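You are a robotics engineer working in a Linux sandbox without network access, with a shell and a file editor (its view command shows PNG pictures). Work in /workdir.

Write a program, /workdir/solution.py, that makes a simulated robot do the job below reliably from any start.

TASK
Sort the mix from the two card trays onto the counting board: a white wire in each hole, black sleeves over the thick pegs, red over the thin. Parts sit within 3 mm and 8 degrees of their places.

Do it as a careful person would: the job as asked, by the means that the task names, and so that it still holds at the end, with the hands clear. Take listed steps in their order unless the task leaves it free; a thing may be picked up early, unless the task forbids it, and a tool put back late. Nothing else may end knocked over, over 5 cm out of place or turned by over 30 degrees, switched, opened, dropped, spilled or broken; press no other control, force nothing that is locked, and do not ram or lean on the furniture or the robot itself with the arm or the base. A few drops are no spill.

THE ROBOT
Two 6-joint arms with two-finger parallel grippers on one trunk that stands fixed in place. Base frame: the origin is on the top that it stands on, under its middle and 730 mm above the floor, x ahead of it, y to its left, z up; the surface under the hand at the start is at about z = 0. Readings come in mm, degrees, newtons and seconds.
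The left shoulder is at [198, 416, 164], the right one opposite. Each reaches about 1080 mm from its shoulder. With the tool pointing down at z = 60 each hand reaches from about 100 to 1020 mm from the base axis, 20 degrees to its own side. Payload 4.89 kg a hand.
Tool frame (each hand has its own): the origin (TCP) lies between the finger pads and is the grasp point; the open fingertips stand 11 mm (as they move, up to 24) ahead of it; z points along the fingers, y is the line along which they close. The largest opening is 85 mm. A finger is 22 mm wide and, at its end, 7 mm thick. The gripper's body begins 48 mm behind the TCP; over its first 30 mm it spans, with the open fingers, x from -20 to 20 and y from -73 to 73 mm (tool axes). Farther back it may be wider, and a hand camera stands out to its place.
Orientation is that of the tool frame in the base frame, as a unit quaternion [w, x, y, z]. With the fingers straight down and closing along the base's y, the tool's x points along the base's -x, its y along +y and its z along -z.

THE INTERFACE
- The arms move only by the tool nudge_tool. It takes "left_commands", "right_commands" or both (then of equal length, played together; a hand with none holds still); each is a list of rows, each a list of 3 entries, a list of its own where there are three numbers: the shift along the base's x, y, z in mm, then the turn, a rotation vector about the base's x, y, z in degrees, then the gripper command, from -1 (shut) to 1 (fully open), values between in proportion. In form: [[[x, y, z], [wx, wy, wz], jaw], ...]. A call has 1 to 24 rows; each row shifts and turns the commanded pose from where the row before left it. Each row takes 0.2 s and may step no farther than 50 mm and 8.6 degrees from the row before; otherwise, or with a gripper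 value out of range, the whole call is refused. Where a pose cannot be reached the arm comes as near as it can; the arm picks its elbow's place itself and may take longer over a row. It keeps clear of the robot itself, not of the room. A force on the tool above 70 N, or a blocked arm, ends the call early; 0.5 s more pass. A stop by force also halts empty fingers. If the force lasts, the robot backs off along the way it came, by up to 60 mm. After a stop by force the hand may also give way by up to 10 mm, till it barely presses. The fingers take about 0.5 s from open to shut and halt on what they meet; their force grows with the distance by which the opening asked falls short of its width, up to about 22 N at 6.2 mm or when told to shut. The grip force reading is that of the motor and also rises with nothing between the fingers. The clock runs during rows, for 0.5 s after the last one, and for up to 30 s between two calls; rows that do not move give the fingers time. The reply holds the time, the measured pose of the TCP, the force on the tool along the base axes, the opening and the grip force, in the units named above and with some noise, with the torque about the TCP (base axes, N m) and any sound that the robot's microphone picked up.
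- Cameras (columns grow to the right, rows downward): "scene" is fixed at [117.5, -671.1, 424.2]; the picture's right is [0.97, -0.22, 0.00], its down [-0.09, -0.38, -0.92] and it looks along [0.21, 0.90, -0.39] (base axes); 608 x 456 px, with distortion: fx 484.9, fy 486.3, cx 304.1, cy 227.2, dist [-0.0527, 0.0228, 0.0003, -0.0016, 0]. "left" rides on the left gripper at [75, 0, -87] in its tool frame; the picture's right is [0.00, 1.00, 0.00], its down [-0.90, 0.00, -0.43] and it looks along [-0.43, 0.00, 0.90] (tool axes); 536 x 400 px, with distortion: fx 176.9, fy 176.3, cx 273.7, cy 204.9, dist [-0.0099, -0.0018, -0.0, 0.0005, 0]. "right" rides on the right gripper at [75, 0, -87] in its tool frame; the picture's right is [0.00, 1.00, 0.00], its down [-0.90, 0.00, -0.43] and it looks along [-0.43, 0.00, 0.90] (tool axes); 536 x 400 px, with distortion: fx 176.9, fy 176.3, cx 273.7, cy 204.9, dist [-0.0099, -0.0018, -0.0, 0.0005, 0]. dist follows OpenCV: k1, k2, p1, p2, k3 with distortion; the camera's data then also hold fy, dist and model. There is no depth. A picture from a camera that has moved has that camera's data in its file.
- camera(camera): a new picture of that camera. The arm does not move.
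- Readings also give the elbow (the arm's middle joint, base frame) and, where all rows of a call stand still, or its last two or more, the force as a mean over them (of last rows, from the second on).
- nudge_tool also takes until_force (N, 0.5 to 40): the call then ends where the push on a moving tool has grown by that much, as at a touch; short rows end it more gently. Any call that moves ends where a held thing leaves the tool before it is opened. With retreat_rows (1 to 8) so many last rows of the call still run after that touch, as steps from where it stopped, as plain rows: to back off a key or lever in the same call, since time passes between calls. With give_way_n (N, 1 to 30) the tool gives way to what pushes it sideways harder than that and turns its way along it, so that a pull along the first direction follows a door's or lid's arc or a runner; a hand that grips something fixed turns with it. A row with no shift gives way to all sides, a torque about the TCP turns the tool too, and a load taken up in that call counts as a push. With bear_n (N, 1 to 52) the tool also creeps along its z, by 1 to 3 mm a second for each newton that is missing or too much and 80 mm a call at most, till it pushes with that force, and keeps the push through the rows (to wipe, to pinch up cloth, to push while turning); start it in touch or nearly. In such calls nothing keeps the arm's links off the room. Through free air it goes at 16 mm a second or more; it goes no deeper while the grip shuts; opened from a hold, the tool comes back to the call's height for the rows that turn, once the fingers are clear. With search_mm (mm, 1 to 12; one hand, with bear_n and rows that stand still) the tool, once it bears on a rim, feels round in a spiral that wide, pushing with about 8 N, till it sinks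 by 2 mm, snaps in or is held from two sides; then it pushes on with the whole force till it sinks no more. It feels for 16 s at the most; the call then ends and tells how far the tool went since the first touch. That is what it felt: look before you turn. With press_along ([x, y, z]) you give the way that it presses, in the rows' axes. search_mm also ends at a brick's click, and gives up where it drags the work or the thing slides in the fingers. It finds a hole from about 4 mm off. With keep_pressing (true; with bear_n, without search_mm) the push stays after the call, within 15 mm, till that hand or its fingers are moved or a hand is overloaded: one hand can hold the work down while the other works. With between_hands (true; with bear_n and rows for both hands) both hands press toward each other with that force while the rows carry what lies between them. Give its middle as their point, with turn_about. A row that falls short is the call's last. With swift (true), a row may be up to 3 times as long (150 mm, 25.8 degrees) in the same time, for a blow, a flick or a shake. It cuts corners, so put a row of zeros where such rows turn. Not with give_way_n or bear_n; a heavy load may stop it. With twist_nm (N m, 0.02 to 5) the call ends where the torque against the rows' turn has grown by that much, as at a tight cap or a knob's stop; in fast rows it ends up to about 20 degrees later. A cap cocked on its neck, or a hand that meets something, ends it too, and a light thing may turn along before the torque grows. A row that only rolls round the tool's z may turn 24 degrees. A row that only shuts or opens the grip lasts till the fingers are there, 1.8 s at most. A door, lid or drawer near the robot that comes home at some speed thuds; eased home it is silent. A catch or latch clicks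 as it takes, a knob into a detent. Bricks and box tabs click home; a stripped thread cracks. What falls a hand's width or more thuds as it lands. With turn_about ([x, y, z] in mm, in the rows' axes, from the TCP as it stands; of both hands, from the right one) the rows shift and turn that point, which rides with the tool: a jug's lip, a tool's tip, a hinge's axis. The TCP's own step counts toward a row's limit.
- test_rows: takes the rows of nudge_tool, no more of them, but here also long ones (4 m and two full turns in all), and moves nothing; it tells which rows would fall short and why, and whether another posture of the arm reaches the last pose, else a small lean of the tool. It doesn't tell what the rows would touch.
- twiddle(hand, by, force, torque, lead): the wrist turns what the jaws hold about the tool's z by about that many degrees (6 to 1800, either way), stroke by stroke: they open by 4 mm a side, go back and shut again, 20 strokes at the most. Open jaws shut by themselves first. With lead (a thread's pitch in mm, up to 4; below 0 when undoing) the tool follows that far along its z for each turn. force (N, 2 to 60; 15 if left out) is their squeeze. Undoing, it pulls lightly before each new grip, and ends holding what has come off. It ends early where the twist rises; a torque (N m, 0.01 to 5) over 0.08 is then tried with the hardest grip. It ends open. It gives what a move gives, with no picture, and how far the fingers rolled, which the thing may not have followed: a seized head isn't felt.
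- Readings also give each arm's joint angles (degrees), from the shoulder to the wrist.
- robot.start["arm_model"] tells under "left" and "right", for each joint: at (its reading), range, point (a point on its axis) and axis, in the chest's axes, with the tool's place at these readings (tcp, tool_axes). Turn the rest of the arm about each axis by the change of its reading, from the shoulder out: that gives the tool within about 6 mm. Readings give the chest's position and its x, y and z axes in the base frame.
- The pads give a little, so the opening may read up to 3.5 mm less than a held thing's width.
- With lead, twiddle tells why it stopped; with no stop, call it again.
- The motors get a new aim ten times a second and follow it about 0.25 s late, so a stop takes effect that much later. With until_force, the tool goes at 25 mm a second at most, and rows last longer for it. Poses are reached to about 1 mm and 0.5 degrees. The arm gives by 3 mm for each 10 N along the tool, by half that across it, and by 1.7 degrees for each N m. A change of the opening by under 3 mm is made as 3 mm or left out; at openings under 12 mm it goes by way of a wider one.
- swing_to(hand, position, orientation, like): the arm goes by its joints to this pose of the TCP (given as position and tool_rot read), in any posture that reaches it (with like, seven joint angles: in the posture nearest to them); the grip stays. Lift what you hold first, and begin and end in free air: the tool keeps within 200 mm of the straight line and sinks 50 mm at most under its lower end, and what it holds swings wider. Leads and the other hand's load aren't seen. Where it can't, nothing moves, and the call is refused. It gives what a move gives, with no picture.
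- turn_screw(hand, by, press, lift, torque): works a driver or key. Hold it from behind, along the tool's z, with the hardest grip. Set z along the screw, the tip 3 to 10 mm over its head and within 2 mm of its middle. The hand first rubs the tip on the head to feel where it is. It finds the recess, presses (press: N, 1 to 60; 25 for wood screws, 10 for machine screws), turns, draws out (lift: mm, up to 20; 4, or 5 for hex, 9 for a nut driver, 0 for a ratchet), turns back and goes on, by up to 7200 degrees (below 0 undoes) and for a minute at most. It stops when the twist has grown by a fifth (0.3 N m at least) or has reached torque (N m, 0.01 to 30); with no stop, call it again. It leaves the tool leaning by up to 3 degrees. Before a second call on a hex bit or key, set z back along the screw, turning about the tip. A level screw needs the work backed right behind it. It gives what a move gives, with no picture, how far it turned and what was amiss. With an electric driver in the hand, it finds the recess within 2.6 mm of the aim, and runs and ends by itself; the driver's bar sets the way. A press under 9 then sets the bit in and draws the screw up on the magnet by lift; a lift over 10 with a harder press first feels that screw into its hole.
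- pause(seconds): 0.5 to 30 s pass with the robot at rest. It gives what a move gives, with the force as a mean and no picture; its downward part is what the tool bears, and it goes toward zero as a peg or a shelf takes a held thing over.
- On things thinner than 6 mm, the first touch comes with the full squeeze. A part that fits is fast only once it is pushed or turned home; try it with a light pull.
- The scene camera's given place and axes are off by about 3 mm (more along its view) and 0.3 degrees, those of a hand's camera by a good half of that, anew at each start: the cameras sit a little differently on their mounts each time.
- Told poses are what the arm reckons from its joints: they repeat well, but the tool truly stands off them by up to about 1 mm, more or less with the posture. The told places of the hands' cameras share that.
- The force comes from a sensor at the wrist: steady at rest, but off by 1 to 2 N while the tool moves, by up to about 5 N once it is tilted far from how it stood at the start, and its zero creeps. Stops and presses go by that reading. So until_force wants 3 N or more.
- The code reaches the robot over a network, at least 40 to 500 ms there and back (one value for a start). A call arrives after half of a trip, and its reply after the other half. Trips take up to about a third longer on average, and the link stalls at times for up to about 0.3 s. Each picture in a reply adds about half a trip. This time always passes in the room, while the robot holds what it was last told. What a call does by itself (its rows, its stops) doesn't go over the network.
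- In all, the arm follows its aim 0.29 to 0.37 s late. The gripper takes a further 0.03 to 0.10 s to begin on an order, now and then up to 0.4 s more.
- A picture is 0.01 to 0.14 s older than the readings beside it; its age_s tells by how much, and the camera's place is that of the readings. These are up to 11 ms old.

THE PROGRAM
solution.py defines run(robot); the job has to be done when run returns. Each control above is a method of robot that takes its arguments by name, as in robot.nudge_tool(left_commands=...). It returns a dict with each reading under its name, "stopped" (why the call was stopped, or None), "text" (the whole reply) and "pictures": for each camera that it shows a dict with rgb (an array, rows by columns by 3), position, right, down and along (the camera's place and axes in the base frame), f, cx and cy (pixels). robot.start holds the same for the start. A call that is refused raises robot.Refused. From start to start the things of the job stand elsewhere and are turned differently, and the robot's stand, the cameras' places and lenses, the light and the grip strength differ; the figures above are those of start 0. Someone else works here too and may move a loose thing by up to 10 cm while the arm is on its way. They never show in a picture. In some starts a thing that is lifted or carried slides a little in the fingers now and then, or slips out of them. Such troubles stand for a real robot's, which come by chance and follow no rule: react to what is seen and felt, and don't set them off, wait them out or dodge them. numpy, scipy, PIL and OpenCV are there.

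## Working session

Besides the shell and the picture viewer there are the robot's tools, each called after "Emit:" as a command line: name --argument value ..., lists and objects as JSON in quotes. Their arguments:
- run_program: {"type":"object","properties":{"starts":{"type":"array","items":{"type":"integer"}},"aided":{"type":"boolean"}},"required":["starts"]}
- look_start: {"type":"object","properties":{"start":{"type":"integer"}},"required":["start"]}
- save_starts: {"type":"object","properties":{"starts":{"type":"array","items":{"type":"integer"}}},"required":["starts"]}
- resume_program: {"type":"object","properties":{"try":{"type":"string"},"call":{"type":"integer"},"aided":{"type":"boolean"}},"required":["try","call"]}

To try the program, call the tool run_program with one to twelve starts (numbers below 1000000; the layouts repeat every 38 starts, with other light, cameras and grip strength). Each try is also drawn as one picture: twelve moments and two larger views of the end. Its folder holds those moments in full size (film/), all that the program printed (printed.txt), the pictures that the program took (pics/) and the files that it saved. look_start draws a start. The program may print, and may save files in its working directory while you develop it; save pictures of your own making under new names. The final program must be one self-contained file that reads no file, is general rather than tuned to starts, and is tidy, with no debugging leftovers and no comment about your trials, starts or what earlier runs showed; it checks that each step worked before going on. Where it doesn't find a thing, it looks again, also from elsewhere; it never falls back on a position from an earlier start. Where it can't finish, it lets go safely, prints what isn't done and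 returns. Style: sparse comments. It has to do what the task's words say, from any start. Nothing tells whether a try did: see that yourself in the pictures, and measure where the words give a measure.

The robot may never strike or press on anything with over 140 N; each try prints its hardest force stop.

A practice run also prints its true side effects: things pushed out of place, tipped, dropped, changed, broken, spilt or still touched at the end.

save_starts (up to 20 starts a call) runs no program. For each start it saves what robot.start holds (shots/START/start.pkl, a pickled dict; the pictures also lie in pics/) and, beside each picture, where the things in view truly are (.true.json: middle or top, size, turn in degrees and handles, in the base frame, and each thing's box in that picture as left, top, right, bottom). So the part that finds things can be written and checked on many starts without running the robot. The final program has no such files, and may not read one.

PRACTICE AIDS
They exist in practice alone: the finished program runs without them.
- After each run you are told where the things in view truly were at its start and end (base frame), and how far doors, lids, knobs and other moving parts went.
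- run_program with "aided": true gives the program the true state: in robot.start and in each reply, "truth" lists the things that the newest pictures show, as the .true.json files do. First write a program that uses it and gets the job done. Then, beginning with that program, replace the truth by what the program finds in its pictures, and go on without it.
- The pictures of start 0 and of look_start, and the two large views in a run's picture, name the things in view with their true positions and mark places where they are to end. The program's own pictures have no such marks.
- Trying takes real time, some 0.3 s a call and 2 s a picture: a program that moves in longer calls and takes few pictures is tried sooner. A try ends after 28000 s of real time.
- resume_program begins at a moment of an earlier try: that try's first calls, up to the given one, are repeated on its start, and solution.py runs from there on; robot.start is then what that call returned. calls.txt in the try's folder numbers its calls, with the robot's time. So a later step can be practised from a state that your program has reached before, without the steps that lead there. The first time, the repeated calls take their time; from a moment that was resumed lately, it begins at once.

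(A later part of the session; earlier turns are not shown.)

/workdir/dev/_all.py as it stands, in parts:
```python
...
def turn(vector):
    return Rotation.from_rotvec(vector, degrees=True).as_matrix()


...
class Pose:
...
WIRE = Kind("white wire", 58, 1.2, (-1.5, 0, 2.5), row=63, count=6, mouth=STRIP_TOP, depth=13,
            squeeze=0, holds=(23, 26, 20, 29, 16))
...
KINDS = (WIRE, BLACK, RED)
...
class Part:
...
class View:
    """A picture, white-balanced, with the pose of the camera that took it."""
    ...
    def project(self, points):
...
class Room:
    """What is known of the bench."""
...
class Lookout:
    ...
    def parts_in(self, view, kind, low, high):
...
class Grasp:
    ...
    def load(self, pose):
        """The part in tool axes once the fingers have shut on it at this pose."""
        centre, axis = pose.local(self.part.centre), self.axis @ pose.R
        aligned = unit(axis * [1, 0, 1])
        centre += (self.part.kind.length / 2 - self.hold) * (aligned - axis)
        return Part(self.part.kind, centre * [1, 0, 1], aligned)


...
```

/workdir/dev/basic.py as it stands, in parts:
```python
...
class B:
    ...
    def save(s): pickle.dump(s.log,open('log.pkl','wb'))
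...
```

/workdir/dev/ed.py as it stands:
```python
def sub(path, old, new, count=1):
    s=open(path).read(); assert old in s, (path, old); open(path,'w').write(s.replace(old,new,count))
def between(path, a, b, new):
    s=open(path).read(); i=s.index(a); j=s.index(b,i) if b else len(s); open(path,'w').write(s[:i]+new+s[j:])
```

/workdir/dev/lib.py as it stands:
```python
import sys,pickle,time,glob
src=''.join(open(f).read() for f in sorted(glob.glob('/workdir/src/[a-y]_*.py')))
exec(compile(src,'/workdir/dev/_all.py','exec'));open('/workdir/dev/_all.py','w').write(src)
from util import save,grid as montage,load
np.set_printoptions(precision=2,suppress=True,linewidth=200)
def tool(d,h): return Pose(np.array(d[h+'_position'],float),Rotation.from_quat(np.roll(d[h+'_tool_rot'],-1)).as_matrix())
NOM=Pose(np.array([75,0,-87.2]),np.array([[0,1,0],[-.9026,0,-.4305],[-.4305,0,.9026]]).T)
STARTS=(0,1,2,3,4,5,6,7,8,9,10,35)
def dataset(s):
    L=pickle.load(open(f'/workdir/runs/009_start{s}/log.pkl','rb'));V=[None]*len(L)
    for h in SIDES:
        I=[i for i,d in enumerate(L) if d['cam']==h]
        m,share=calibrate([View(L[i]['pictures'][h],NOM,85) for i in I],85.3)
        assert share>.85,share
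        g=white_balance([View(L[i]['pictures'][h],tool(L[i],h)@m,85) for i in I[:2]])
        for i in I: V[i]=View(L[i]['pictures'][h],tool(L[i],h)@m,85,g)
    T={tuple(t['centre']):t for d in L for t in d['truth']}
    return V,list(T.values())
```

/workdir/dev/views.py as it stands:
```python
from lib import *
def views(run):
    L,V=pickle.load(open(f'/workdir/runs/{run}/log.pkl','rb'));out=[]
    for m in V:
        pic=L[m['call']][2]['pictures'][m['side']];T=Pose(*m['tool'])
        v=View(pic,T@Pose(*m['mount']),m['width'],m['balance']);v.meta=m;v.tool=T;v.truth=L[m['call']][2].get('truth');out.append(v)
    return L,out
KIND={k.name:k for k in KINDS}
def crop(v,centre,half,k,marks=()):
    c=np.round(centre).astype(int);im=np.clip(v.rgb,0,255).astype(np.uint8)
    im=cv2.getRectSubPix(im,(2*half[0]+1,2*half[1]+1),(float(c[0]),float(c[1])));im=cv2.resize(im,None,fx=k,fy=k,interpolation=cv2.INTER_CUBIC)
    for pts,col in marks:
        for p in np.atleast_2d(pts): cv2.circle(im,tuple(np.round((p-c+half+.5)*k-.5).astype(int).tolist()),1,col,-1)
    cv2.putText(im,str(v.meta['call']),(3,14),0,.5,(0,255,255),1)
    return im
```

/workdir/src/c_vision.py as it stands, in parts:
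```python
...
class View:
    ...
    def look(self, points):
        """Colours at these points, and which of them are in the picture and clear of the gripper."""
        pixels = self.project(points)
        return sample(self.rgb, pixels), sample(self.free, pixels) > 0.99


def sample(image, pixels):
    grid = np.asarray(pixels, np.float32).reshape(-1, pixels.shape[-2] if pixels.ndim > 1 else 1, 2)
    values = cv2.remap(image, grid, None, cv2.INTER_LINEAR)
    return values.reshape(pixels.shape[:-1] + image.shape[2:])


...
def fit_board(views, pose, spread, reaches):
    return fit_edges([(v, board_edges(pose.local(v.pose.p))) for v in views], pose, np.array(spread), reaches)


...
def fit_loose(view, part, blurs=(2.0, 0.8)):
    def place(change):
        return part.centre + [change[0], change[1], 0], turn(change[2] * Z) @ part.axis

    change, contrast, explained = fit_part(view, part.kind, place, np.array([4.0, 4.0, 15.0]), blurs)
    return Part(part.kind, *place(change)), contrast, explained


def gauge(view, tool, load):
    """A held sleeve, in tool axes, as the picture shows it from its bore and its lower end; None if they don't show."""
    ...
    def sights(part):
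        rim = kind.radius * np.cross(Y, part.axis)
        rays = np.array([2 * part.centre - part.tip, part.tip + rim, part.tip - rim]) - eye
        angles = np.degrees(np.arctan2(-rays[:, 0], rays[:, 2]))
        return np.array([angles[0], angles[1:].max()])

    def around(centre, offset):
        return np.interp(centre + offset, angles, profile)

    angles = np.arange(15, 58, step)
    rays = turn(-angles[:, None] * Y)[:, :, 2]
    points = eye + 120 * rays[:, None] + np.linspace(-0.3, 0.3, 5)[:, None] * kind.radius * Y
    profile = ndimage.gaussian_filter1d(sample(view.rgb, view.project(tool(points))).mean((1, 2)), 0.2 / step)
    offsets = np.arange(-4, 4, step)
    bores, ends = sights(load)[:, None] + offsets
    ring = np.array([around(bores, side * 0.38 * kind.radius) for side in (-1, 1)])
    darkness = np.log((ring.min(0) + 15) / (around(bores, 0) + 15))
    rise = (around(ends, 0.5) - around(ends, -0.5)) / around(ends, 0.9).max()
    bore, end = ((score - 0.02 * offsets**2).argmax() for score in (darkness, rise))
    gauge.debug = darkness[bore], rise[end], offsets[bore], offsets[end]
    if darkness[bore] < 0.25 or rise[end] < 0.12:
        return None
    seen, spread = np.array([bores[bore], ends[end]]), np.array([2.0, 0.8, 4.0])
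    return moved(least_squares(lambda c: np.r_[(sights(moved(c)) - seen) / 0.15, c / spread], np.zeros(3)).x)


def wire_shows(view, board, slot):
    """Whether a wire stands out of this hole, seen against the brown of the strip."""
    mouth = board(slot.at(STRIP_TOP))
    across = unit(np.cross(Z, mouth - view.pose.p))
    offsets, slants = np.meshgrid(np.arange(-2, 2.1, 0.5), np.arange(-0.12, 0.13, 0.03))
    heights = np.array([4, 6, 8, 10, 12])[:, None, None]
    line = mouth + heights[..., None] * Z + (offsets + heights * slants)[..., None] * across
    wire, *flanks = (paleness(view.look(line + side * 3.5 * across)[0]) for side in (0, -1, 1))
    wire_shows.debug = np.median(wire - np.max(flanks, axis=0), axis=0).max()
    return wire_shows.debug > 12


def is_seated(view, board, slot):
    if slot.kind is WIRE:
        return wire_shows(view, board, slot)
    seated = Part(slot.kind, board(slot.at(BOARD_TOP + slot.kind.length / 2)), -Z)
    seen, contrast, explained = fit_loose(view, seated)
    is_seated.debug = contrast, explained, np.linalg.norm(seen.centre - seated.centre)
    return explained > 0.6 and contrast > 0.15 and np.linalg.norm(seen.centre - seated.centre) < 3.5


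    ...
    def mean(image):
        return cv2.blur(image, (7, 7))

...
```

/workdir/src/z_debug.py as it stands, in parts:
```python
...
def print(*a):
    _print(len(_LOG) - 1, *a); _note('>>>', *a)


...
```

Emit:
run_program --starts '[1,2,3,6]' --aided true

```text
start 1: the program ran to its end; ended at 4773 s after 2186 calls; force stops 0; side effects: none; picture: runs/019_start1/film.png
truly, at the start (base frame, mm): white wire offcut middle [309.0, 564.0, 13.0], turned -178.0 degrees; black rubber sleeve middle [374.0, 567.0, 10.0], turned -159.0 degrees; red plastic sleeve middle [377.0, 503.0, 8.0], turned -159.0 degrees; white wire offcut middle [307.0, 500.0, 13.0], turned 0.0 degrees; black rubber sleeve middle [376.0, 435.0, 10.0], turned -159.0 degrees; black rubber sleeve middle [243.0, 533.0, 10.0], turned -159.0 degrees; white wire offcut middle [312.0, 434.0, 13.0], turned -178.0 degrees; red plastic sleeve middle [242.0, 455.0, 8.0], turned -159.0 degrees; red plastic sleeve middle [263.0, -56.0, 8.0], turned -5.0 degrees; white wire offcut middle [322.0, -86.0, 13.0], turned -4.0 degrees; black rubber sleeve middle [373.0, -133.0, 10.0], turned -4.0 degrees; black rubber sleeve middle [235.0, -118.0, 10.0], turned -4.0 degrees; white wire offcut middle [297.0, -148.0, 13.0], turned 156.0 degrees; red plastic sleeve middle [343.0, -205.0, 8.0], turned -4.0 degrees; white wire offcut middle [270.0, -203.0, 13.0], turned -22.0 degrees; black rubber sleeve middle [209.0, -181.0, 10.0], turned -5.0 degrees
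truly, at the end (base frame, mm): white wire offcut middle [438.0, 263.0, 43.0], turned -90.0 degrees; black rubber sleeve middle [383.0, 305.0, 29.0], turned -78.0 degrees; red plastic sleeve middle [333.0, 221.0, 26.0], turned -107.0 degrees; white wire offcut middle [437.0, 306.0, 43.0], turned -84.0 degrees; black rubber sleeve middle [383.0, 221.0, 29.0], turned 35.0 degrees; black rubber sleeve middle [383.0, 263.0, 29.0], turned -108.0 degrees; red plastic sleeve middle [333.0, 137.0, 26.0], turned 18.0 degrees; red plastic sleeve middle [333.0, 179.0, 26.0], turned 80.0 degrees; white wire offcut middle [437.0, 137.0, 43.0], turned 74.0 degrees; black rubber sleeve middle [383.0, 95.0, 29.0], turned 77.0 degrees; black rubber sleeve middle [383.0, 137.0, 29.0], turned 81.0 degrees; white wire offcut middle [437.0, 179.0, 43.0], turned 5.0 degrees; red plastic sleeve middle [357.0, -170.0, 8.0], turned 68.0 degrees; white wire offcut middle [437.0, 95.0, 43.0], turned 69.0 degrees; black rubber sleeve middle [383.0, 179.0, 29.0], turned 70.0 degrees; card tray middle [308.0, 499.0, 10.0], turned -90.0 degrees
d sleeve.
754 Trying again: the fingers missed the red sleeve.
765 Trying again: the red sleeve isn't where it was.
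775 Trying again: the red sleeve isn't where it was.
890 Trying again: the red sleeve isn't where it was.
913 Trying again: the red sleeve isn't where it was.
936 Trying again: the red sleeve isn't where it was.
947 Trying again: the red sleeve isn't where it was.
957 Trying again: the red sleeve isn't where it was.
1079 Trying again: the fingers missed the red sleeve.
1090 Trying again: the red sleeve isn't where it was.
1100 Trying again: the red sleeve isn't where it was.
1110 Trying again: the red sleeve isn't where it was.
1133 Trying again: the red sleeve isn't where it was.
1144 Trying again: the red sleeve isn't where it was.
1154 Trying again: the red sleeve isn't where it was.
1174 Trying again: the red sleeve isn't where it was.
1194 Trying again: the red sleeve isn't where it was.
1277 Trying again: the fingers missed the red sleeve.
1301 Trying again: the red sleeve isn't where it was.
1357 Trying again: the red sleeve isn't where it was.
1440 Trying again: the fingers missed the red sleeve.
1451 Trying again: the red sleeve isn't where it was.
1500 Trying again: the red sleeve isn't where it was.
1576 Trying again: the red sleeve isn't where it was.
1596 Trying again: the red sleeve isn't where it was.
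1606 Trying again: the red sleeve isn't where it was.
1722 Trying again: the red sleeve isn't where it was.
1745 Trying again: the red sleeve isn't where it was.
1765 Trying again: the red sleeve isn't where it was.
1775 Trying again: the red sleeve isn't where it was.
1786 Trying again: the red sleeve isn't where it was.
1835 Trying again: the red sleeve isn't where it was.
1858 Trying again: the red sleeve isn't where it was.
1905 Trying again: the red sleeve isn't where it was.
1915 Trying again: the red sleeve isn't where it was.
1937 Trying again: the red sleeve isn't where it was.
1948 Trying again: the red sleeve isn't where it was.
1971 Trying again: the red sleeve isn't where it was.
1981 Trying again: the red sleeve isn't where it was.
2004 Trying again: the red sleeve isn't where it was.
2050 Trying again: the red sleeve isn't where it was.
2099 Trying again: the red sleeve isn't where it was.
2119 Trying again: the red sleeve isn't where it was.
2139 Trying again: the red sleeve isn't where it was.
2159 Trying again: the red sleeve isn't where it was.
2186 Not done: 1 x red sleeve not in place.
2186 real 2689 cpu 1049

start 2: the program ran to its end; ended at 786 s after 411 calls; force stops 0; side effects: none; picture: runs/019_start2/film.png
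truly, at the start (base frame, mm): white wire offcut middle [477.0, 596.0, 13.0], turned 160.0 degrees; black rubber sleeve middle [538.0, 574.0, 10.0], turned 179.0 degrees; red plastic sleeve middle [516.0, 513.0, 8.0], turned 179.0 degrees; white wire offcut middle [450.0, 538.0, 13.0], turned -23.0 degrees; black rubber sleeve middle [489.0, 451.0, 10.0], turned 179.0 degrees; black rubber sleeve middle [403.0, 593.0, 10.0], turned 179.0 degrees; white wire offcut middle [429.0, 475.0, 13.0], turned 159.0 degrees; red plastic sleeve middle [374.0, 521.0, 8.0], turned 179.0 degrees; red plastic sleeve middle [153.0, -82.0, 8.0], turned 52.0 degrees; white wire offcut middle [210.0, -49.0, 13.0], turned 52.0 degrees; black rubber sleeve middle [278.0, -32.0, 10.0], turned 52.0 degrees; black rubber sleeve middle [189.0, -139.0, 10.0], turned 52.0 degrees; white wire offcut middle [248.0, -104.0, 13.0], turned -148.0 degrees; red plastic sleeve middle [321.0, -97.0, 8.0], turned 52.0 degrees; white wire offcut middle [279.0, -157.0, 13.0], turned 34.0 degrees; black rubber sleeve middle [227.0, -196.0, 10.0], turned 52.0 degrees
truly, at the end (base frame, mm): 
364 Trying again: the red sleeve sits badly in the fingers.
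411 All parts are in place.
411 real 366 cpu 74

start 3: the program ran to its end; ended at 801 s after 390 calls; force stops 0; side effects: none; picture: runs/019_start3/film.png
truly, at the start (base frame, mm): white wire offcut middle [412.0, 582.0, 13.0], turned 159.0 degrees; black rubber sleeve middle [472.0, 558.0, 10.0], turned 178.0 degrees; red plastic sleeve middle [449.0, 498.0, 8.0], turned 177.0 degrees; white wire offcut middle [384.0, 524.0, 13.0], turned -24.0 degrees; black rubber sleeve middle [420.0, 437.0, 10.0], turned 178.0 degrees; black rubber sleeve middle [338.0, 580.0, 10.0], turned 178.0 degrees; white wire offcut middle [362.0, 462.0, 13.0], turned 158.0 degrees; red plastic sleeve middle [307.0, 509.0, 8.0], turned 178.0 degrees; red plastic sleeve middle [227.0, -75.0, 8.0], turned 29.0 degrees; white wire offcut middle [292.0, -68.0, 13.0], turned 29.0 degrees; black rubber sleeve middle [361.0, -78.0, 10.0], turned 29.0 degrees; black rubber sleeve middle [238.0, -142.0, 10.0], turned 29.0 degrees; white wire offcut middle [306.0, -132.0, 13.0], turned -171.0 degrees; red plastic sleeve middle [376.0, -154.0, 8.0], turned 29.0 degrees; white wire offcut middle [314.0, -194.0, 13.0], turned 12.0 degrees; black rubber sleeve middle [250.0, -209.0, 10.0], turned 29.0 degrees
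truly, at the end (base frame, mm): white wire offcut middle [436.0, 304.0, 43.0], turned -85.0 degrees; black rubber sleeve middle [383.0, 305.0, 29.0], turned -73.0 degrees; red plastic sleeve middle [333.0, 263.0, 26.0], turned -93.0 degrees; white wire offcut middle [437.0, 222.0, 43.0], turned 20.0 degrees; black rubber sleeve middle [383.0, 263.0, 29.0], turned -143.0 degrees; black rubber sleeve middle [383.0, 221.0, 29.0], turned 46.0 degrees; white wire offcut middle [437.0, 263.0, 43.0], turned -90.0 degrees; red plastic sleeve middle [333.0, 221.0, 26.0], turned 21.0 degrees; red plastic sleeve middle [334.0, 179.0, 26.0], turned 72.0 degrees; white wire offcut middle [436.0, 96.0, 43.0], turned 67.0 degrees; black rubber sleeve middle [383.0, 137.0, 29.0], turned 72.0 degrees; black rubber sleeve middle [383.0, 95.0, 29.0], turned 72.0 degrees; white wire offcut middle [437.0, 137.0, 43.0], turned 74.0 degrees; red plastic sleeve middle [333.0, 137.0, 26.0], turned 70.0 degrees; white wire offcut middle [437.0, 179.0, 43.0], turned 5.0 degrees; black rubber sleeve middle [383.0, 179.0, 29.0], turned 82.0 degrees
390 All parts are in place.
390 real 361 cpu 64

start 6: the program ran to its end; ended at 4702 s after 2086 calls; force stops 0; side effects: none; picture: runs/019_start6/film.png
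truly, at the start (base frame, mm): white wire offcut middle [520.0, 488.0, 13.0], turned 126.0 degrees; black rubber sleeve middle [559.0, 436.0, 10.0], turned 145.0 degrees; red plastic sleeve middle [507.0, 398.0, 8.0], turned 145.0 degrees; white wire offcut middle [466.0, 455.0, 13.0], turned -56.0 degrees; black rubber sleeve middle [450.0, 361.0, 10.0], turned 145.0 degrees; black rubber sleeve middle [457.0, 527.0, 10.0], turned 145.0 degrees; white wire offcut middle [414.0, 414.0, 13.0], turned 126.0 degrees; red plastic sleeve middle [392.0, 483.0, 8.0], turned 145.0 degrees; red plastic sleeve middle [154.0, -60.0, 8.0], turned -12.0 degrees; white wire offcut middle [209.0, -97.0, 13.0], turned -11.0 degrees; black rubber sleeve middle [254.0, -150.0, 10.0], turned -12.0 degrees; black rubber sleeve middle [118.0, -118.0, 10.0], turned -12.0 degrees; white wire offcut middle [177.0, -155.0, 13.0], turned 149.0 degrees; red plastic sleeve middle [216.0, -217.0, 8.0], turned -11.0 degrees; white wire offcut middle [143.0, -207.0, 13.0], turned -29.0 degrees; black rubber sleeve middle [85.0, -178.0, 10.0], turned -12.0 degrees
truly, at the end (base frame, mm): 
leeve isn't in its place.
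754 Trying again: no room to take the red sleeve.
774 Trying again: the red sleeve isn't where it was.
793 Trying again: no room to take the red sleeve.
816 Trying again: the red sleeve isn't where it was.
915 Trying again: the fingers met something.
934 Trying again: the fingers missed the red sleeve.
952 Trying again: the fingers missed the red sleeve.
970 Trying again: the fingers missed the red sleeve.
989 Trying again: the fingers missed the red sleeve.
1007 Trying again: the fingers missed the red sleeve.
1026 Trying again: the fingers missed the red sleeve.
1130 Trying again: the fingers missed the red sleeve.
1148 Trying again: the fingers missed the red sleeve.
1166 Trying again: the fingers missed the red sleeve.
1180 Trying again: the fingers met something.
1194 Trying again: the fingers met something.
1212 Trying again: the fingers missed the red sleeve.
1230 Trying again: the fingers missed the red sleeve.
1254 Trying again: the red sleeve isn't where it was.
1277 Trying again: the red sleeve isn't where it was.
1377 Trying again: the fingers met something.
1395 Trying again: the fingers missed the red sleeve.
1413 Trying again: the fingers missed the red sleeve.
1424 Trying again: no room to take the red sleeve.
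1434 Trying again: no room to take the red sleeve.
1451 Trying again: the fingers missed the red sleeve.
1469 Trying again: the fingers missed the red sleeve.
1575 Trying again: the fingers missed the red sleeve.
1589 Trying again: the fingers met something.
1607 Trying again: the fingers missed the red sleeve.
1621 Trying again: the fingers met something.
1639 Trying again: the fingers missed the red sleeve.
1657 Trying again: the fingers missed the red sleeve.
1675 Trying again: the fingers missed the red sleeve.
1687 Trying again: the red sleeve isn't where it was.
1707 Trying again: the red sleeve isn't where it was.
1810 Trying again: the fingers missed the red sleeve.
1824 Trying again: the fingers met something.
1842 Trying again: the fingers missed the red sleeve.
1860 Trying again: the fingers missed the red sleeve.
1879 Trying again: the fingers missed the red sleeve.
1897 Trying again: the fingers missed the red sleeve.
1915 Trying again: the fingers missed the red sleeve.
1936 Trying again: the red sleeve isn't where it was.
2040 Trying again: the fingers missed the red sleeve.
2058 Trying again: the fingers missed the red sleeve.
2086 Not done: 1 x red sleeve not in place.
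2086 real 2562 cpu 935
```

```bash
cd /workdir; grep -n ">>>" runs/019_start1/notes.txt | head -8 | cut -c1-150; awk '/PICK . red/{f=1} f' runs/019_start1/notes.txt | head -52 | cut -c1-170
```

```text
39:[204 374s] >>> Trying again: the fingers missed the black sleeve.
71:[337 611s] >>> Trying again: the red sleeve isn't in its place.
79:[357 656s] >>> Trying again: the red sleeve isn't where it was.
93:[403 743s] >>> Trying again: the red sleeve sits badly in the fingers.
110:[462 851s] >>> Trying again: the red sleeve isn't in its place.
125:[517 959s] >>> Trying again: the red sleeve isn't in its place.
137:[553 1040s] >>> Trying again: the red sleeve isn't in its place.
145:[577 1097s] >>> Trying again: the fingers met something.
[306 558s] PICK r red s [263. -56.   8.] az 47 lean 28 hold 5 w 7.6/25.7 explained=0.87 error=0.35 along 0.4 side -0.3
[309 566s]     load gauge [ 1.    0.78 -0.25 -0.4 ] lean 30 truth-est along 0.7 perp -0.2 tilt 0
[314 574s]     ins 0  depth 9.4/9.0 end [-0.01  0.3 ]
[315 574s]     load gauge [ 0.94  0.66 -0.05 -0.05] lean 30 truth-est along 1.1 perp -0.9 tilt 2
[318 578s]   PLACE azimuth=85 share=0.81 miss=[-0.01  0.38 -9.26] y -21.0 board [1.15 0.58 0.84] seat [0.39 0.91 1.22] truth [333. 179.  26.] tilt 180
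[327 594s] PICK r red s [ 343. -204.    8.] az -64 lean 34 hold 5 w 7.6/26.0 explained=0.92 error=0.28 along 0.8 side -0.5
[330 601s]     load gauge [ 0.98  0.6  -0.3  -0.45] lean 36 truth-est along 1.1 perp -0.5 tilt 1
[336 611s]     ins 0  depth 9.0/9.0 end [ 0.12 -0.02]
[337 611s]     load gauge [ 0.98  1.14 -0.   -4.  ] lean 60 truth-est along 2.4 perp -6.0 tilt 3
[337 611s]   PLACE azimuth=80 share=0.79 miss=[ 1.77  8.94 -5.64] y -63.0 board [1.72 0.14 0.57] truth [334. 137.  31.] tilt 177
[337 611s] >>> Trying again: the red sleeve isn't in its place.
[344 626s]   LAY [ 338. -194.   31.]
[347 634s] SCAN [363. 140.  -0.] [0, 0, 4] [([300.0, -145.0], -23), ([309.0, 499.0], 1)]
[349 637s] SCAN [363. 260.  -0.] [0, 0, 4] [([300.0, -145.0], -23), ([309.0, 499.0], 1)]
[351 640s] SCAN [333. 200.  -0.] [0, 0, 4] [([300.0, -145.0], -23), ([309.0, 499.0], 1)]
[351 640s] INSPECT 1111111111110100
[354 648s] SCAN [ 343. -204.    8.] [0, 1, 4] [([300.0, -145.0], -23), ([309.0, 499.0], 1)]
[357 656s] PICK l red s [315. 232.  18.] az -100 lean 39 hold 5 w 15.7/0.1 explained=0.49 along 52.1 side 19.1
[357 656s] >>> Trying again: the red sleeve isn't where it was.
[359 661s] SCAN [363. 140.  -0.] [0, 1, 4] [([300.0, -145.0], -23), ([309.0, 499.0], 1)]
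[361 664s] SCAN [363. 260.  -0.] [0, 1, 4] [([300.0, -145.0], -23), ([309.0, 499.0], 1)]
[363 667s] SCAN [333. 200.  -0.] [0, 1, 4] [([300.0, -145.0], -23), ([309.0, 499.0], 1)]
[363 667s] INSPECT 1111111111110100
[365 671s] SCAN [315. 232.  18.] [0, 1, 4] [([300.0, -145.0], -23), ([309.0, 499.0], 1)]
[374 688s] PICK l red s [243. 457.   8.] az 125 lean 34 hold 5 w 7.6/25.7 explained=0.87 error=0.45 along 0.4 side 1.5
[378 702s]     load gauge [ 0.81  0.38 -0.05 -0.  ] lean 34 truth-est along 1.0 perp -0.5 tilt 1
[385 713s]     ins 0  depth 9.2/9.0 end [ 0.1  -0.05]
[386 713s]     load gauge [ 0.96  0.33  0.05 -0.15] lean 35 truth-est along 0.7 perp -0.9 tilt 2
[389 716s]   PLACE azimuth=5 share=0.94 miss=[ 0.53 -0.01 -9.29] y -63.0 board [ 1.94 -0.43  0.51] seat [0.53 0.96 1.13] truth [333. 137.  26.] tilt 0
[399 734s] PICK l red s [377. 503.   8.] az -121 lean 34 hold 5 w 7.3/25.8 explained=0.87 error=0.45 along 1.0 side 1.1
[403 743s]     load gauge [ 1.12  0.82 -0.3   0.5 ] lean 29 truth-est along 1.9 perp 0.4 tilt 7
[403 743s]   PLACE azimuth=-115 share=0.94 y 21.0 board [ 1.12 -0.87  0.43] truth [331. 221.  54.] tilt 7
[403 743s] >>> Trying again: the red sleeve sits badly in the fingers.
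[410 759s]   LAY [383. 513.  31.]
[412 764s] SCAN [363. 140.  -0.] [0, 1, 3] [([300.0, -145.0], -23), ([309.0, 499.0], 1)]
[414 768s] SCAN [363. 260.  -0.] [0, 1, 3] [([300.0, -145.0], -23), ([309.0, 499.0], 1)]
[416 771s] SCAN [333. 200.  -0.] [0, 1, 3] [([300.0, -145.0], -23), ([309.0, 499.0], 1)]
[416 771s] INSPECT 1111111111111100
[418 775s] SCAN [377. 503.   8.] [0, 1, 3] [([300.0, -145.0], -23), ([306.0, 500.0], 0)]
[427 791s] PICK l red s [376. 503.   8.] az -120 lean 34 hold 5 w 7.6/25.8 explained=0.87 error=0.45 along 0.0 side 0.1
[431 800s]     load gauge [ 1.21  0.75 -0.2  -0.2 ] lean 34 truth-est along 0.7 perp 0.2 tilt 1
[438 812s]     ins 0  depth 9.1/9.0 end [-0.05  0.51]
[439 812s]     load gauge [ 1.24  0.56 -0.    0.05] lean 34 truth-est along 0.4 perp 0.2 tilt 1
[442 815s]   PLACE azimuth=-120 share=0.93 miss=[ 0.01  0.62 -9.13] y 21.0 board [ 1.34 -0.52  0.07] seat [0.38 0.77 0.85] truth [333. 221.  26.] tilt 0
[452 834s] PICK r red s [ 344. -204.    8.] az -65 lean 34 hold 5 w 7.6/25.6 explained=0.92 error=0.23 along 0.6 side -0.9
[455 840s]     load gauge [ 1.01  0.67 -0.25 -0.4 ] lean 35 truth-est along 1.3 perp -0.8 tilt 0
[461 851s]     ins 0  depth 9.0/9.0 end [ 0.01 -0.31]
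[462 851s]     load gauge [ 1.03  0.92 -0.   -4.  ] lean 59 truth-est along 2.2 perp -5.7 tilt 2
[462 851s]   PLACE azimuth=90 share=0.86 miss=[-0.03  8.79 -5.47] y 63.0 board [ 1.26  0.27 -0.8 ] truth [333. 263.  30.] tilt 178
[462 851s] >>> Trying again: the red sleeve isn't in its place.
[469 867s]   LAY [ 339. -194.   31.]
[472 874s] SCAN [363. 140.  -0.] [0, 1, 2] [([300.0, -145.0], -23), ([306.0, 500.0], 0)]
```

```bash
cd /workdir; grep -v SCAN runs/019_start6/notes.txt | grep -B4 -A1 ">>>" | head -90 | cut -c1-170
```

```text
[117 217s] PICK r white [ 177. -155.   13.] az 153 lean 34 hold 23 w 2.4/23.7 explained=0.75 error=0.0 along 0.5 side 0.8
[122 233s]     load  truth-est along -0.7 perp -0.1 tilt 0
[127 243s]     ins 0  depth 13.9/13.0 end [0.27 0.38]
[130 246s]   PLACE azimuth=120 share=0.9 miss=[  0.27   0.38 -13.94] y -63.0 board [ 0.59 -0.06  0.55] seat 3.2699999809265137 truth [335.  70.  43.] tilt 3
[130 246s] >>> Trying again: the white wire doesn't show in its place.
[138 266s] INSPECT 0111110000000000
--
[161 314s]   PLACE azimuth=75 share=0.81 miss=[ -0.25  -0.09 -12.88] y -105.0 board [0.73 0.55 0.09] seat 42.849998474121094 truth [306.  41.  43.] tilt 0
[170 334s] PICK r black [ 254. -151.   10.] az -166 lean 28 hold 9 w 10.9/1.8 explained=0.7 error=-0.36 along -0.8 side -0.7
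[174 345s]     load gauge [ 0.98  0.78 -0.7  -0.05] lean 25 truth-est along 0.3 perp -1.1 tilt 2
[174 345s]   PLACE azimuth=-55 share=0.91 y -63.0 board [ 0.75  0.17 -0.53] truth [296. 110.  65.] tilt 2
[174 345s] >>> Trying again: the black sleeve sits badly in the fingers.
[181 365s]   LAY [ 260. -148.   31.]
--
[375 752s]     ins 0  depth 8.6/9.0 end [-0.01 -0.01]
[376 752s]     load gauge [ 1.4   0.76 -0.   -0.  ] lean 34 truth-est along 0.6 perp -0.2 tilt 2
[379 756s]   PLACE azimuth=120 share=0.89 miss=[-0.01 -0.01 -8.6 ] y -21.0 board [ 1.25  0.7  -0.27] seat [0.23 0.63 0.32] truth [291. 174.  26.] tilt 180
[383 771s] PICK r red s [155. -61.   8.] az -141 lean 34 hold 5 w 16.3/0.1 explained=0.93 along 0.6 side -0.2
[383 771s] >>> Trying again: no room to take the red sleeve.
[396 798s] PICK l red s [315. 225.  18.] az -122 lean 39 hold 5 w 16.0/0.0 explained=0.6 error=0.21 along 52.0 side 21.1
[396 798s] >>> Trying again: the fingers missed the red sleeve.
[403 812s] INSPECT 1111111111110100
--
[464 929s]     load gauge [ 1.25  0.69  0.25 -0.2 ] lean 41 truth-est along -1.3 perp -0.8 tilt 3
[470 940s]     ins 0  depth 9.5/9.0 end [-0.27 -0.23]
[471 940s]     load gauge [ 1.29  0.84  0.05 -3.2 ] lean 61 truth-est along -1.3 perp -4.2 tilt 1
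[471 940s]   PLACE azimuth=-130 share=0.92 miss=[-7.78 -0.83 -7.1 ] y 63.0 board [ 0.9  -0.01 -0.58] truth [351. 234.  33.] tilt 1
[471 940s] >>> Trying again: the red sleeve isn't in its place.
[479 960s]   LAY [166. -54.  31.]
[487 982s] INSPECT 1111111111111110
[500 1009s] PICK l red s [315. 225.  18.] az -122 lean 39 hold 5 w 16.0/0.1 explained=0.59 error=0.21 along 0.0 side 0.0
[500 1009s] >>> Trying again: the fingers missed the red sleeve.
[507 1023s] INSPECT 1111111111111110
[518 1043s] PICK l red s [316. 223.  18.] az 51 lean 12 hold 11.5 w 16.0/0.0 explained=0.78 error=0.55 along 0.0 side 0.0
[518 1043s] >>> Trying again: the fingers missed the red sleeve.
[525 1055s] INSPECT 1111111111111110
--
[557 1124s]     load gauge [ 1.27  0.69 -0.1  -0.  ] lean 39
[561 1132s]     ins 0  depth 9.1/9.0 end [-0.19  0.18]
[562 1132s]     load gauge [ 1.28  0.85 -0.   -3.7 ] lean 61
[562 1132s]   PLACE azimuth=-130 share=0.92 miss=[-8.67 -0.55 -5.88] y 63.0 board [ 0.77 -0.24 -0.22] 
[562 1132s] >>> Trying again: the red sleeve isn't in its place.
[570 1152s]   LAY [ 134. -128.   31.]
[579 1176s] INSPECT 1111111111111110
[592 1204s] PICK l red s [315. 224.  18.] az -122 lean 39 hold 5 w 16.0/0.0 explained=0.59 error=0.34 along 10.1 side 20.0
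[592 1204s] >>> Trying again: the fingers missed the red sleeve.
[599 1218s] INSPECT 1111111111111110
[610 1239s] PICK l red s [315. 225.  18.] az -122 lean 39 hold 5 w 16.0/0.1 explained=0.59 error=0.32 along 10.2 side 20.0
[610 1239s] >>> Trying again: the fingers missed the red sleeve.
[617 1253s] INSPECT 1111111111111110
--
[634 1295s]     load gauge [ 0.68  0.41 -0.05 -0.4 ] lean 41 truth-est along 0.3 perp -0.9 tilt 1
[641 1307s]     ins 0  depth 8.9/9.0 end [-0.07 -0.33]
[642 1307s]     load gauge [ 0.67  0.56  0.05 -3.45] lean 63 truth-est along 0.4 perp -4.9 tilt 1
[642 1307s]   PLACE azimuth=-55 share=0.75 miss=[-1.49 -8.21 -6.05] y 63.0 board [ 1.16 -0.41 -1.48] truth [351. 233.  31.] tilt 1
[642 1307s] >>> Trying again: the red sleeve isn't in its place.
[650 1328s]   LAY [ 135. -126.   31.]
[657 1342s] INSPECT 1111111111111110
[670 1373s] PICK r red s [ 124. -118.    8.] az 152 lean 0 hold 0.5 w 7.1/28.7 explained=0.95 error=-0.02 along -0.1 side 0.7
[675 1386s]   LAY [153. -71.  29.]
[687 1408s] PICK l red s [316. 223.  18.] az 51 lean 12 hold 11.5 w 16.0/0.2 explained=0.78 error=0.43 along -10.0 side -18.1
[687 1408s] >>> Trying again: the fingers missed the red sleeve.
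[694 1420s] INSPECT 1111111111111110
[698 1432s] PICK l red s [315. 225.  18.] az -122 lean 34 hold 5 w 16.0/0.1 explained=0.6 along 10.2 side 20.0
[698 1432s] >>> Trying again: no room to take the red sleeve.
[704 1444s] INSPECT 1111111111111110
--
[721 1486s]     load gauge [ 0.47  0.48  0.2  -0.  ] lean 29 truth-est along 1.5 perp 0.3 tilt 2
[725 1494s]     ins 0  depth 8.9/9.0 end [-0.24  0.55]
[726 1494s]     load gauge [ 0.51  0.24 -0.05  1.95] lean 15 truth-est along 0.3 perp 2.8 tilt 1
[726 1494s]   PLACE azimuth=-50 share=0.84 miss=[ 0.24  6.02 -8.7 ] y 63.0 board [ 1.69 -0.8  -1.45] truth [351. 233.  30.] tilt 179
[726 1494s] >>> Trying again: the red sleeve isn't in its place.
[734 1516s]   LAY [160. -70.  32.]
[740 1529s] INSPECT 1111111111111110
[754 1562s] PICK l red s [271. 180.  18.] az 31 lean 39 hold 5 w 16.3/0.0 explained=0.59 along 9.8 side -18.5
[754 1562s] >>> Trying again: no room to take the red sleeve.
[760 1573s] INSPECT 1111111111111110
[774 1615s] PICK l red s [272. 178.  18.] az -150 lean 12 hold 11.5 w 16.3/0.0 explained=0.48 along -10.3 side 16.6
[774 1615s] >>> Trying again: the red sleeve isn't where it was.
[780 1628s] INSPECT 1111111111111110
[793 1659s] PICK l red s [271. 180.  18.] az 31 lean 39 hold 5 w 16.3/0.2 explained=0.61 along 10.2 side -18.6
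[793 1659s] >>> Trying again: no room to take the red sleeve.
[799 1670s] INSPECT 1111111111111110
[816 1717s] PICK l red s [273. 180.  18.] az -150 lean 12 hold 11.5 w 16.3/0.1 explained=0.48 along -8.9 side 16.9
[816 1717s] >>> Trying again: the red sleeve isn't where it was.
[822 1730s] INSPECT 1111111111111110
[915 1989s] PICK l red s [314. 224.  18.] az -122 lean 39 hold 5 w 16.3/0.0 explained=0.59 along 9.6 side 19.9
[915 1989s] >>> Trying again: the fingers met something.
[922 2004s] INSPECT 1111111111111110
[934 2030s] PICK l red s [316. 223.  18.] az 51 lean 12 hold 11.5 w 16.0/0.1 explained=0.77 error=0.45 along 0.0 side 0.0
```

```bash
cd /workdir/dev; cat > ext.py <<'E'
# extract light-weight view sets from big logs
from views import *
for run in sys.argv[1:]:
    L,V=pickle.load(open(f'/workdir/runs/{run}/log.pkl','rb'))
    out=[(m,L[m['call']][2]['pictures'][m['side']],L[m['call']][2].get('truth')) for m in V]
    pickle.dump(out,open(f'/workdir/runs/{run}/views.pkl','wb'));print(run,len(out))
E
python ext.py 019_start1 019_start2 019_start3 019_start6; cat >> views.py <<'E'
def vs(run,test=lambda m:True):
    for m,pic,truth in pickle.load(open(f'/workdir/runs/{run}/views.pkl','rb')):
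        if test(m):
            T=Pose(*m['tool']);v=View(pic,T@Pose(*m['mount']),m['width'],m['balance']);v.meta=m;v.tool=T;v.truth=truth;v.run=run
            if 'load' in m: v.load=Part(KIND[m['load'][0]],*m['load'][1:])
            yield v
def room_of(m):
    r=Room();r.board=Pose(*m['board']);r.trays=[Pose(*t) for t in m['trays']];r.clutter=np.full((5,5),1e3)
    if m['card']: r.card=(Pose(*m['card'][:2]),m['card'][2])
    for s,f in zip(r.slots,m['filled']): s.filled=f
    return r
E
cat > t16.py <<'E'
from views import *
ims=[]
for run,calls in (('019_start1',(315,337,386,462,403,517)),('019_start6',(471,562,642,726,130,174))):
    for v in vs(run,lambda m:m['call'] in calls):
        v.rgb=255*(v.rgb/255).clip(0,1)**.7
        ims.append(crop(v,v.project(v.tool([[0,0,24]]))[0]-[0,0 if v.meta['held'] else 35],(26,30),4))
save('a',montage(ims,6))
E
python t16.py; du -sh ../runs; df -h /workdir | tail -1
```

```text
019_start1 683
019_start2 69
019_start3 63
019_start6 571
2.8G	../runs
/dev/vda        252G  4.3G   77G   6% /
```

View /workdir/v/a.png

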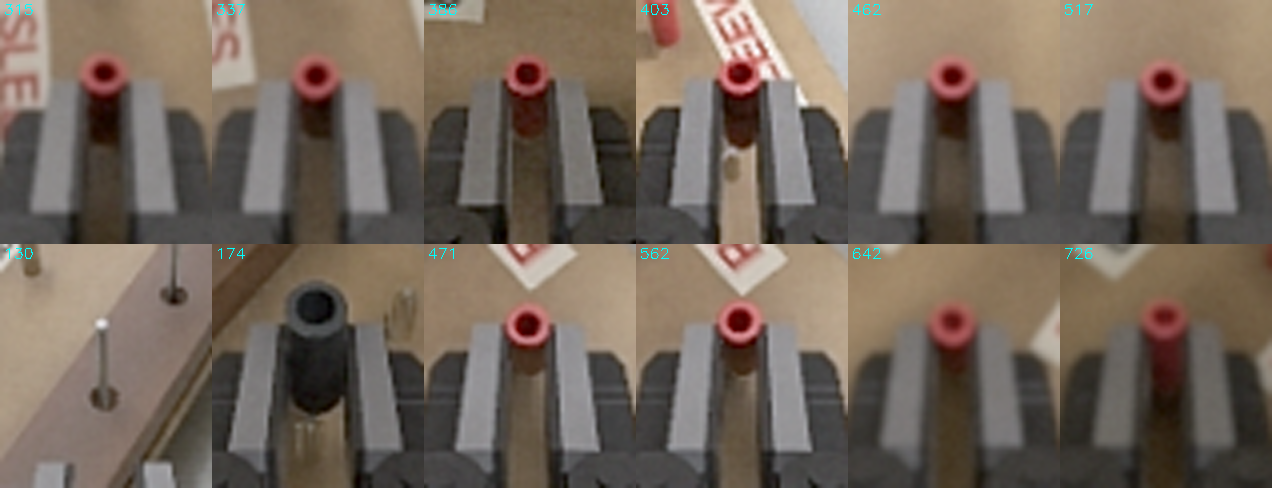

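```bash
cd /workdir; PYTHONPATH=dev python - <<'E'
from ed import *
p='src/c_vision.py'
between(p,'    angles = np.arange(15, 58','    seen, spread','''    angles = np.arange(15, 58, step)
    rays = turn(-angles[:, None] * Y)[:, :, 2]
    points = eye + 120 * rays[:, None] + np.linspace(-0.3, 0.3, 5)[:, None] * kind.radius * Y
    profile = ndimage.gaussian_filter1d(sample(view.rgb, view.project(tool(points)))[..., 1].mean(1), 0.2 / step)
    offsets, wall = np.arange(-4, 4, step), 0.38 * kind.radius
    bores, ends = sights(load)[:, None] + offsets
    darkness = np.log((np.minimum(around(bores, -wall), around(bores, wall)) + 10) / (around(bores, 0) + 10))
    bore = (darkness - 0.02 * offsets**2).argmax()
    rise = (around(ends, 0.5) - around(ends, -0.5)) / around(ends, 1).max() * (ends > bores[bore] + 1.8 * wall)
    end = (rise - 0.02 * offsets**2).argmax()
    gauge.debug = darkness[bore], rise[end], offsets[bore], offsets[end]
    if darkness[bore] < 0.2 or rise[end] < 0.1:
        return None
''')
between(p,'    wire, *flanks','def is_seated','''    wire, left, right = (np.log(view.look(line + side * 3.5 * across)[0] + 10) for side in (0, -1, 1))
    wire_shows.debug = np.sqrt(np.median(((wire - left) * (wire - right)).sum(-1), axis=0).max().clip(0))
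    return wire_shows.debug > 0.15


''')
sub(p,'"""Whether a wire stands out of this hole, seen against the brown of the strip."""','"""Whether a thin line rises out of this hole."""')
E
cd dev; cat > t17.py <<'E'
from views import *
R=['019_start1','019_start2','019_start3','019_start6']
g={}
for run in R:
    for v in vs(run,lambda m:m['held'] and m['load'][0][0]!='w'):
        r=gauge(v,v.tool,v.load);deep=v.tool(v.load.tip)[2]<36
        g.setdefault((v.load.kind.name,bool(deep)),[]).append((*gauge.debug,v.meta['call']))
for k,a in g.items():
    a=np.array(a);print(k,len(a),'dark',np.percentile(a[:,0],[0,10,50]),'rise',np.percentile(a[:,1],[0,10,50]),'bore',np.percentile(a[:,2],[0,10,50,90,100]),'end',np.percentile(a[:,3],[0,10,50,90,100]))
W={}
for run in R:
    n=0
    for v in vs(run,lambda m:not m['held'] and (m['fn']=='place' or m['fn']=='look_down' and abs(m['tool'][0][2]-190)<2 and m['call']<700)):
        B=fit_board([v],Pose(*v.meta['board']),[2,2,2,.3,.3,.3],(4,2,1.5))[0]
        for sl,f in zip(Room().slots,v.meta['filled']):
            if v.meta['fn']=='place' and (sl.kind.name,sl.y)!=v.meta['slot'] and (sl.kind is not WIRE or f or v.meta['slot'][0][0]!='w' or abs(sl.y-v.meta['slot'][1])>50): continue
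            ok=is_seated(v,B,sl)
            W.setdefault((v.meta['fn'],sl.kind.name,f),[]).append((wire_shows.debug,0,0,ok) if sl.kind is WIRE else (*is_seated.debug,ok))
for k,a in sorted(W.items()):
    a=np.array(a,float);print(k,len(a),'ok',a[:,3].sum(),*[np.percentile(a[:,i],[0,5,50,95,100]) for i in range(1 if k[1][0]=='w' else 3)])
E
python t17.py; cat > t18.py <<'E'
from views import *
import lib
D={}
for run in sys.argv[1:]:
    seen=set()
    for v in vs(run,lambda m:m['fn']=='look_down'):
        key=tuple((v.tool.p/25).round())
        if key in seen: continue
        seen.add(key)
        room=room_of(v.meta);lo=Lookout(room,None);pt=v.tool.p+55*v.tool.R[:,0];reach=.65*v.tool.p[2]
        T=[t for t in v.truth if t['name'][:5] in('white','black','red p')]
        for K in KINDS:
            for p in lo.parts_in(v,K,pt[:2]-reach,pt[:2]+reach):
                _,con,ex=fit_loose(v,p,[.8]);rgb=v.look(p.centre+np.outer([-.25,0,.25],p.axis*K.length))[0].mean(0)
                d=[np.array(t['centre'])-p.centre for t in T if t['name'][:3]==K.name[:3] and abs(t['tilt']-90)<30];d=min(d,key=np.linalg.norm) if d else Z*99
                ok=np.linalg.norm(d)<7
                D.setdefault((K.name,ok),[]).append((con,ex,rgb[1]/rgb[0],rgb[2]/rgb[0],abs(d@p.axis),*p.centre,v.meta['call'],int(run.split('start')[1])))
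pickle.dump(D,open('/tmp/D.pkl','wb'))
for k,a in sorted(D.items()):
    a=np.array(a,float);print(k,len(a),*[n+str(np.percentile(a[:,i],[0,5,50,95,100])) for i,n in enumerate(('con','ex','g/r','b/r','along')[:4+k[1]])],sep='\n   ' if 0 else ' ')
    if not k[1]: print(np.unique((a[:,[9,5,6]]/[1,30,30]).round()*[1,30,30],axis=0).astype(int).tolist())
E
time python t18.py 019_start1 019_start2 019_start3 019_start6
```

```text
('black sleeve', False) 25 dark [1.05 1.11 1.31] rise [0.37 0.43 0.53] bore [-0.75 -0.5  -0.25  0.26  0.55] end [-0.7  -0.58 -0.3   0.03  0.25]
('black sleeve', True) 24 dark [0.88 1.03 1.44] rise [0.18 0.34 0.52] bore [-0.5  -0.24 -0.05  0.27  0.55] end [-0.55 -0.29 -0.05  0.05  0.65]
('red sleeve', False) 25 dark [0.78 1.07 1.54] rise [0.42 0.47 0.67] bore [-0.65 -0.28 -0.1   0.25  0.3 ] end [-0.65 -0.43 -0.2   0.12  0.7 ]
('red sleeve', True) 23 dark [0.77 0.99 1.51] rise [0.15 0.3  0.54] bore [-0.1  -0.04 -0.    0.05  0.05] end [-0.55 -0.15 -0.    0.14  1.95]
('look_down', 'black sleeve', False) 36 ok 0.0 [0.12 0.12 0.14 0.15 0.17] [0.41 0.5  0.62 0.77 0.78] [ 1.19  1.36  3.46  9.86 11.77]
('look_down', 'black sleeve', True) 414 ok 414.0 [0.49 0.5  0.58 0.61 0.64] [0.81 0.87 0.91 0.93 0.95] [0.07 0.17 0.49 0.97 1.45]
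('look_down', 'red sleeve', False) 108 ok 0.0 [0.   0.   0.   0.01 0.13] [-0.   -0.    0.    0.12  0.36] [ 0.    0.    0.   10.62 19.59]
('look_down', 'red sleeve', True) 192 ok 192.0 [0.3  0.33 0.44 0.52 0.55] [0.85 0.89 0.94 0.96 0.97] [0.05 0.27 0.72 1.63 2.08]
('look_down', 'white wire', False) 3 ok 0.0 [0.   0.   0.03 0.1  0.11]
('look_down', 'white wire', True) 447 ok 423.0 [0.   0.15 0.96 1.58 1.9 ]
('place', 'black sleeve', True) 24 ok 24.0 [0.55 0.55 0.59 0.65 0.66] [0.78 0.8  0.91 0.93 0.94] [0.08 0.18 0.52 1.99 2.24]
('place', 'red sleeve', True) 14 ok 14.0 [0.23 0.31 0.45 0.55 0.58] [0.63 0.72 0.92 0.96 0.96] [0.34 0.46 0.98 1.41 1.65]
('place', 'white wire', False) 20 ok 11.0 [0.03 0.03 0.16 0.77 0.82]
('place', 'white wire', True) 24 ok 24.0 [0.16 0.21 0.85 1.43 1.57]
('black sleeve', np.False_) 13 con[0.19 0.2  0.27 0.34 0.38] ex[0.33 0.38 0.57 0.63 0.65] g/r[0.87 0.91 0.96 0.98 0.98] b/r[0.71 0.76 0.91 0.94 0.95]
[[1, 360, -270], [1, 390, 60], [1, 390, 90], [6, 240, 60], [6, 420, 120], [6, 420, 300], [6, 510, 330]]
('black sleeve', np.True_) 28 con[0.43 0.43 0.47 0.5  0.5 ] ex[0.81 0.83 0.91 0.94 0.95] g/r[0.99 1.   1.02 1.04 1.04] b/r[0.98 1.   1.03 1.06 1.06] along[0.05 0.13 0.56 2.04 2.51]
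('red sleeve', np.False_) 50 con[0.14 0.14 0.19 0.23 0.79] ex[0.47 0.56 0.79 0.89 0.98] g/r[0.4  0.6  0.71 0.76 0.79] b/r[0.4  0.51 0.64 0.7  0.74]
[[1, 300, 180], [1, 300, 210], [1, 300, 240], [1, 330, 180], [1, 330, 240], [2, 150, -90], [2, 330, 240], [3, 300, 180], [3, 300, 210], [3, 300, 240], [3, 330, 240], [6, 120, -120], [6, 270, 180], [6, 300, 210], [6, 330, 210], [6, 330, 240]]
('red sleeve', np.True_) 42 con[0.57 0.63 0.69 0.83 0.88] ex[0.94 0.95 0.97 0.98 0.98] g/r[0.36 0.37 0.4  0.45 0.46] b/r[0.35 0.36 0.39 0.45 0.45] along[0.02 0.04 0.61 1.2  2.16]
('white wire', np.True_) 24 con[0.69 0.76 0.95 1.1  1.15] ex[0.76 0.77 0.85 0.9  0.91] g/r[0.95 0.96 0.96 0.97 0.98] b/r[0.88 0.89 0.92 0.96 0.96] along[0.01 0.04 0.39 1.36 1.7 ]
real	1m29.420s
user	1m27.954s
sys	0m1.930s
```

```bash
cd /workdir; for s in 1 2 3 6; do grep "PICK . black" runs/019_start$s/notes.txt | head -8 | awk '{printf "%s ", $0 ~ /./ ? gensub(/.* w ([^ ]*) .*along ([^ ]*) side ([^ ]*)/,"\\1(\\2,\\3)",1) : ""}'; echo; done 2>/dev/null || true; for s in 1 2 3 6; do grep "PICK . black" runs/019_start$s/notes.txt | head -8 | sed -E 's/.* w ([^ ]*) .*along ([^ ]*) side ([^ ]*)/\1(\2,\3)/' | tr '\n' ' '; echo; done; python - <<'E'
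import pickle
L,V=pickle.load(open('runs/019_start1/log.pkl','rb'))
for i in range(198,206):
    n,kw,o,st=L[i]
    if n=='nudge_tool':
        h='left' if 'left_commands' in kw else 'right'; print(i,st[0],round((kw[h+'_commands'][-1][2]+1)*42.5,1),o[h+'_gripper_width'],o[h+'_grip_force'],o['stopped'])
for s in (1,2,3,6):
    L,V=pickle.load(open(f'runs/019_start{s}/log.pkl','rb'))
    print(s,[(i,st[0][0]) for i,(n,kw,o,st) in enumerate(L) if o.get('stopped') and 'left the' in o['stopped']])
E
grep -h "ins [1-9]" runs/019_start*/notes.txt | head; grep -B3 -A3 ">>> Try" runs/019_start2/notes.txt | cut -c1-150
```

```text
10.8/1.1(0.9,0.1) 10.5/2.4(0.5,-0.2) 20.0/0.1(1.1,-0.2) 10.8/1.6(1.2,-0.3) 10.5/2.6(-0.2,-0.9) 10.8/1.4(-0.8,0.2) 10.8/1.9(-0.0,-0.6) 
10.8/1.7(-1.2,0.3) 10.4/2.6(-2.4,-1.4) 10.8/1.3(-2.2,0.2) 10.8/1.5(0.1,-0.3) 10.4/2.5(1.8,0.5) 10.8/1.6(0.8,0.9) 
10.4/1.5(0.8,-0.0) 10.4/3.0(-1.0,-0.0) 10.8/1.3(-0.1,1.0) 10.8/2.2(0.9,0.2) 10.4/2.2(2.4,-1.0) 10.4/1.5(0.0,1.0) 
10.9/1.8(-0.8,-0.7) 10.9/2.1(-1.0,-0.7) 10.5/2.9(0.7,0.5) 10.5/2.0(-1.0,0.3) 10.9/1.3(0.2,-0.4) 10.5/2.6(1.4,1.3) 10.5/2.7(-0.6,0.2) 10.9/1.8(1.2,0.7) 
10.8/1.1(0.9,0.1) 10.5/2.4(0.5,-0.2) 20.0/0.1(1.1,-0.2) 10.8/1.6(1.2,-0.3) 10.5/2.6(-0.2,-0.9) 10.8/1.4(-0.8,0.2) 10.8/1.9(-0.0,-0.6) 
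10.8/1.7(-1.2,0.3) 10.4/2.6(-2.4,-1.4) 10.8/1.3(-2.2,0.2) 10.8/1.5(0.1,-0.3) 10.4/2.5(1.8,0.5) 10.8/1.6(0.8,0.9) 
10.4/1.5(0.8,-0.0) 10.4/3.0(-1.0,-0.0) 10.8/1.3(-0.1,1.0) 10.8/2.2(0.9,0.2) 10.4/2.2(2.4,-1.0) 10.4/1.5(0.0,1.0) 
10.9/1.8(-0.8,-0.7) 10.9/2.1(-1.0,-0.7) 10.5/2.9(0.7,0.5) 10.5/2.0(-1.0,0.3) 10.9/1.3(0.2,-0.4) 10.5/2.6(1.4,1.3) 10.5/2.7(-0.6,0.2) 10.9/1.8(1.2,0.7) 
199 ('pick', 1353) 20.0 20.5 0.0 None
200 ('pick', 1354) 20.0 20.5 0.0 None
201 ('pick', 1358) 20.0 20.5 0.1 stopped in row 10 (right hand): the force on the tool changed by as much as was asked; the commanded pose now lies on the row's line, as far along as the tool got
202 ('pick', 1362) 20.0 20.5 0.1 None
203 ('pick', 1365) 10.0 13.2 0.0 stopped in row 4 (right hand): the held thing left the tool; the commanded pose is now the measured one
204 ('pick', 1365) 20.0 20.0 0.1 None
205 ('recover', 1461) 20.0 20.0 0.1 None
1 [(203, 'pick')]
2 []
3 []
6 [(307, 'insert')]
[361 674s] PICK l red s [153. -81.   8.] az 94 lean 34 hold 5 w 7.6/27.9 explained=0.83 error=-0.36 along 0.0 side 0.0
[364 682s]     load gauge [ 1.21  0.6  -0.6   0.7 ] lean 27
[364 682s]   PLACE azimuth=90 share=0.94 y -63.0 board [ 0.85  1.11 -0.22] 
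[364 682s] >>> Trying again: the red sleeve sits badly in the fingers.
[371 699s]   LAY [155. -92.  31.]
[373 703s] SCAN [364. 139.  -0.] [0, 0, 2] [([453.0, 537.0], -22), ([245.0, -102.0], 33)]
[375 707s] SCAN [364. 259.  -0.] [0, 0, 2] [([453.0, 537.0], -22), ([245.0, -102.0], 33)]
```

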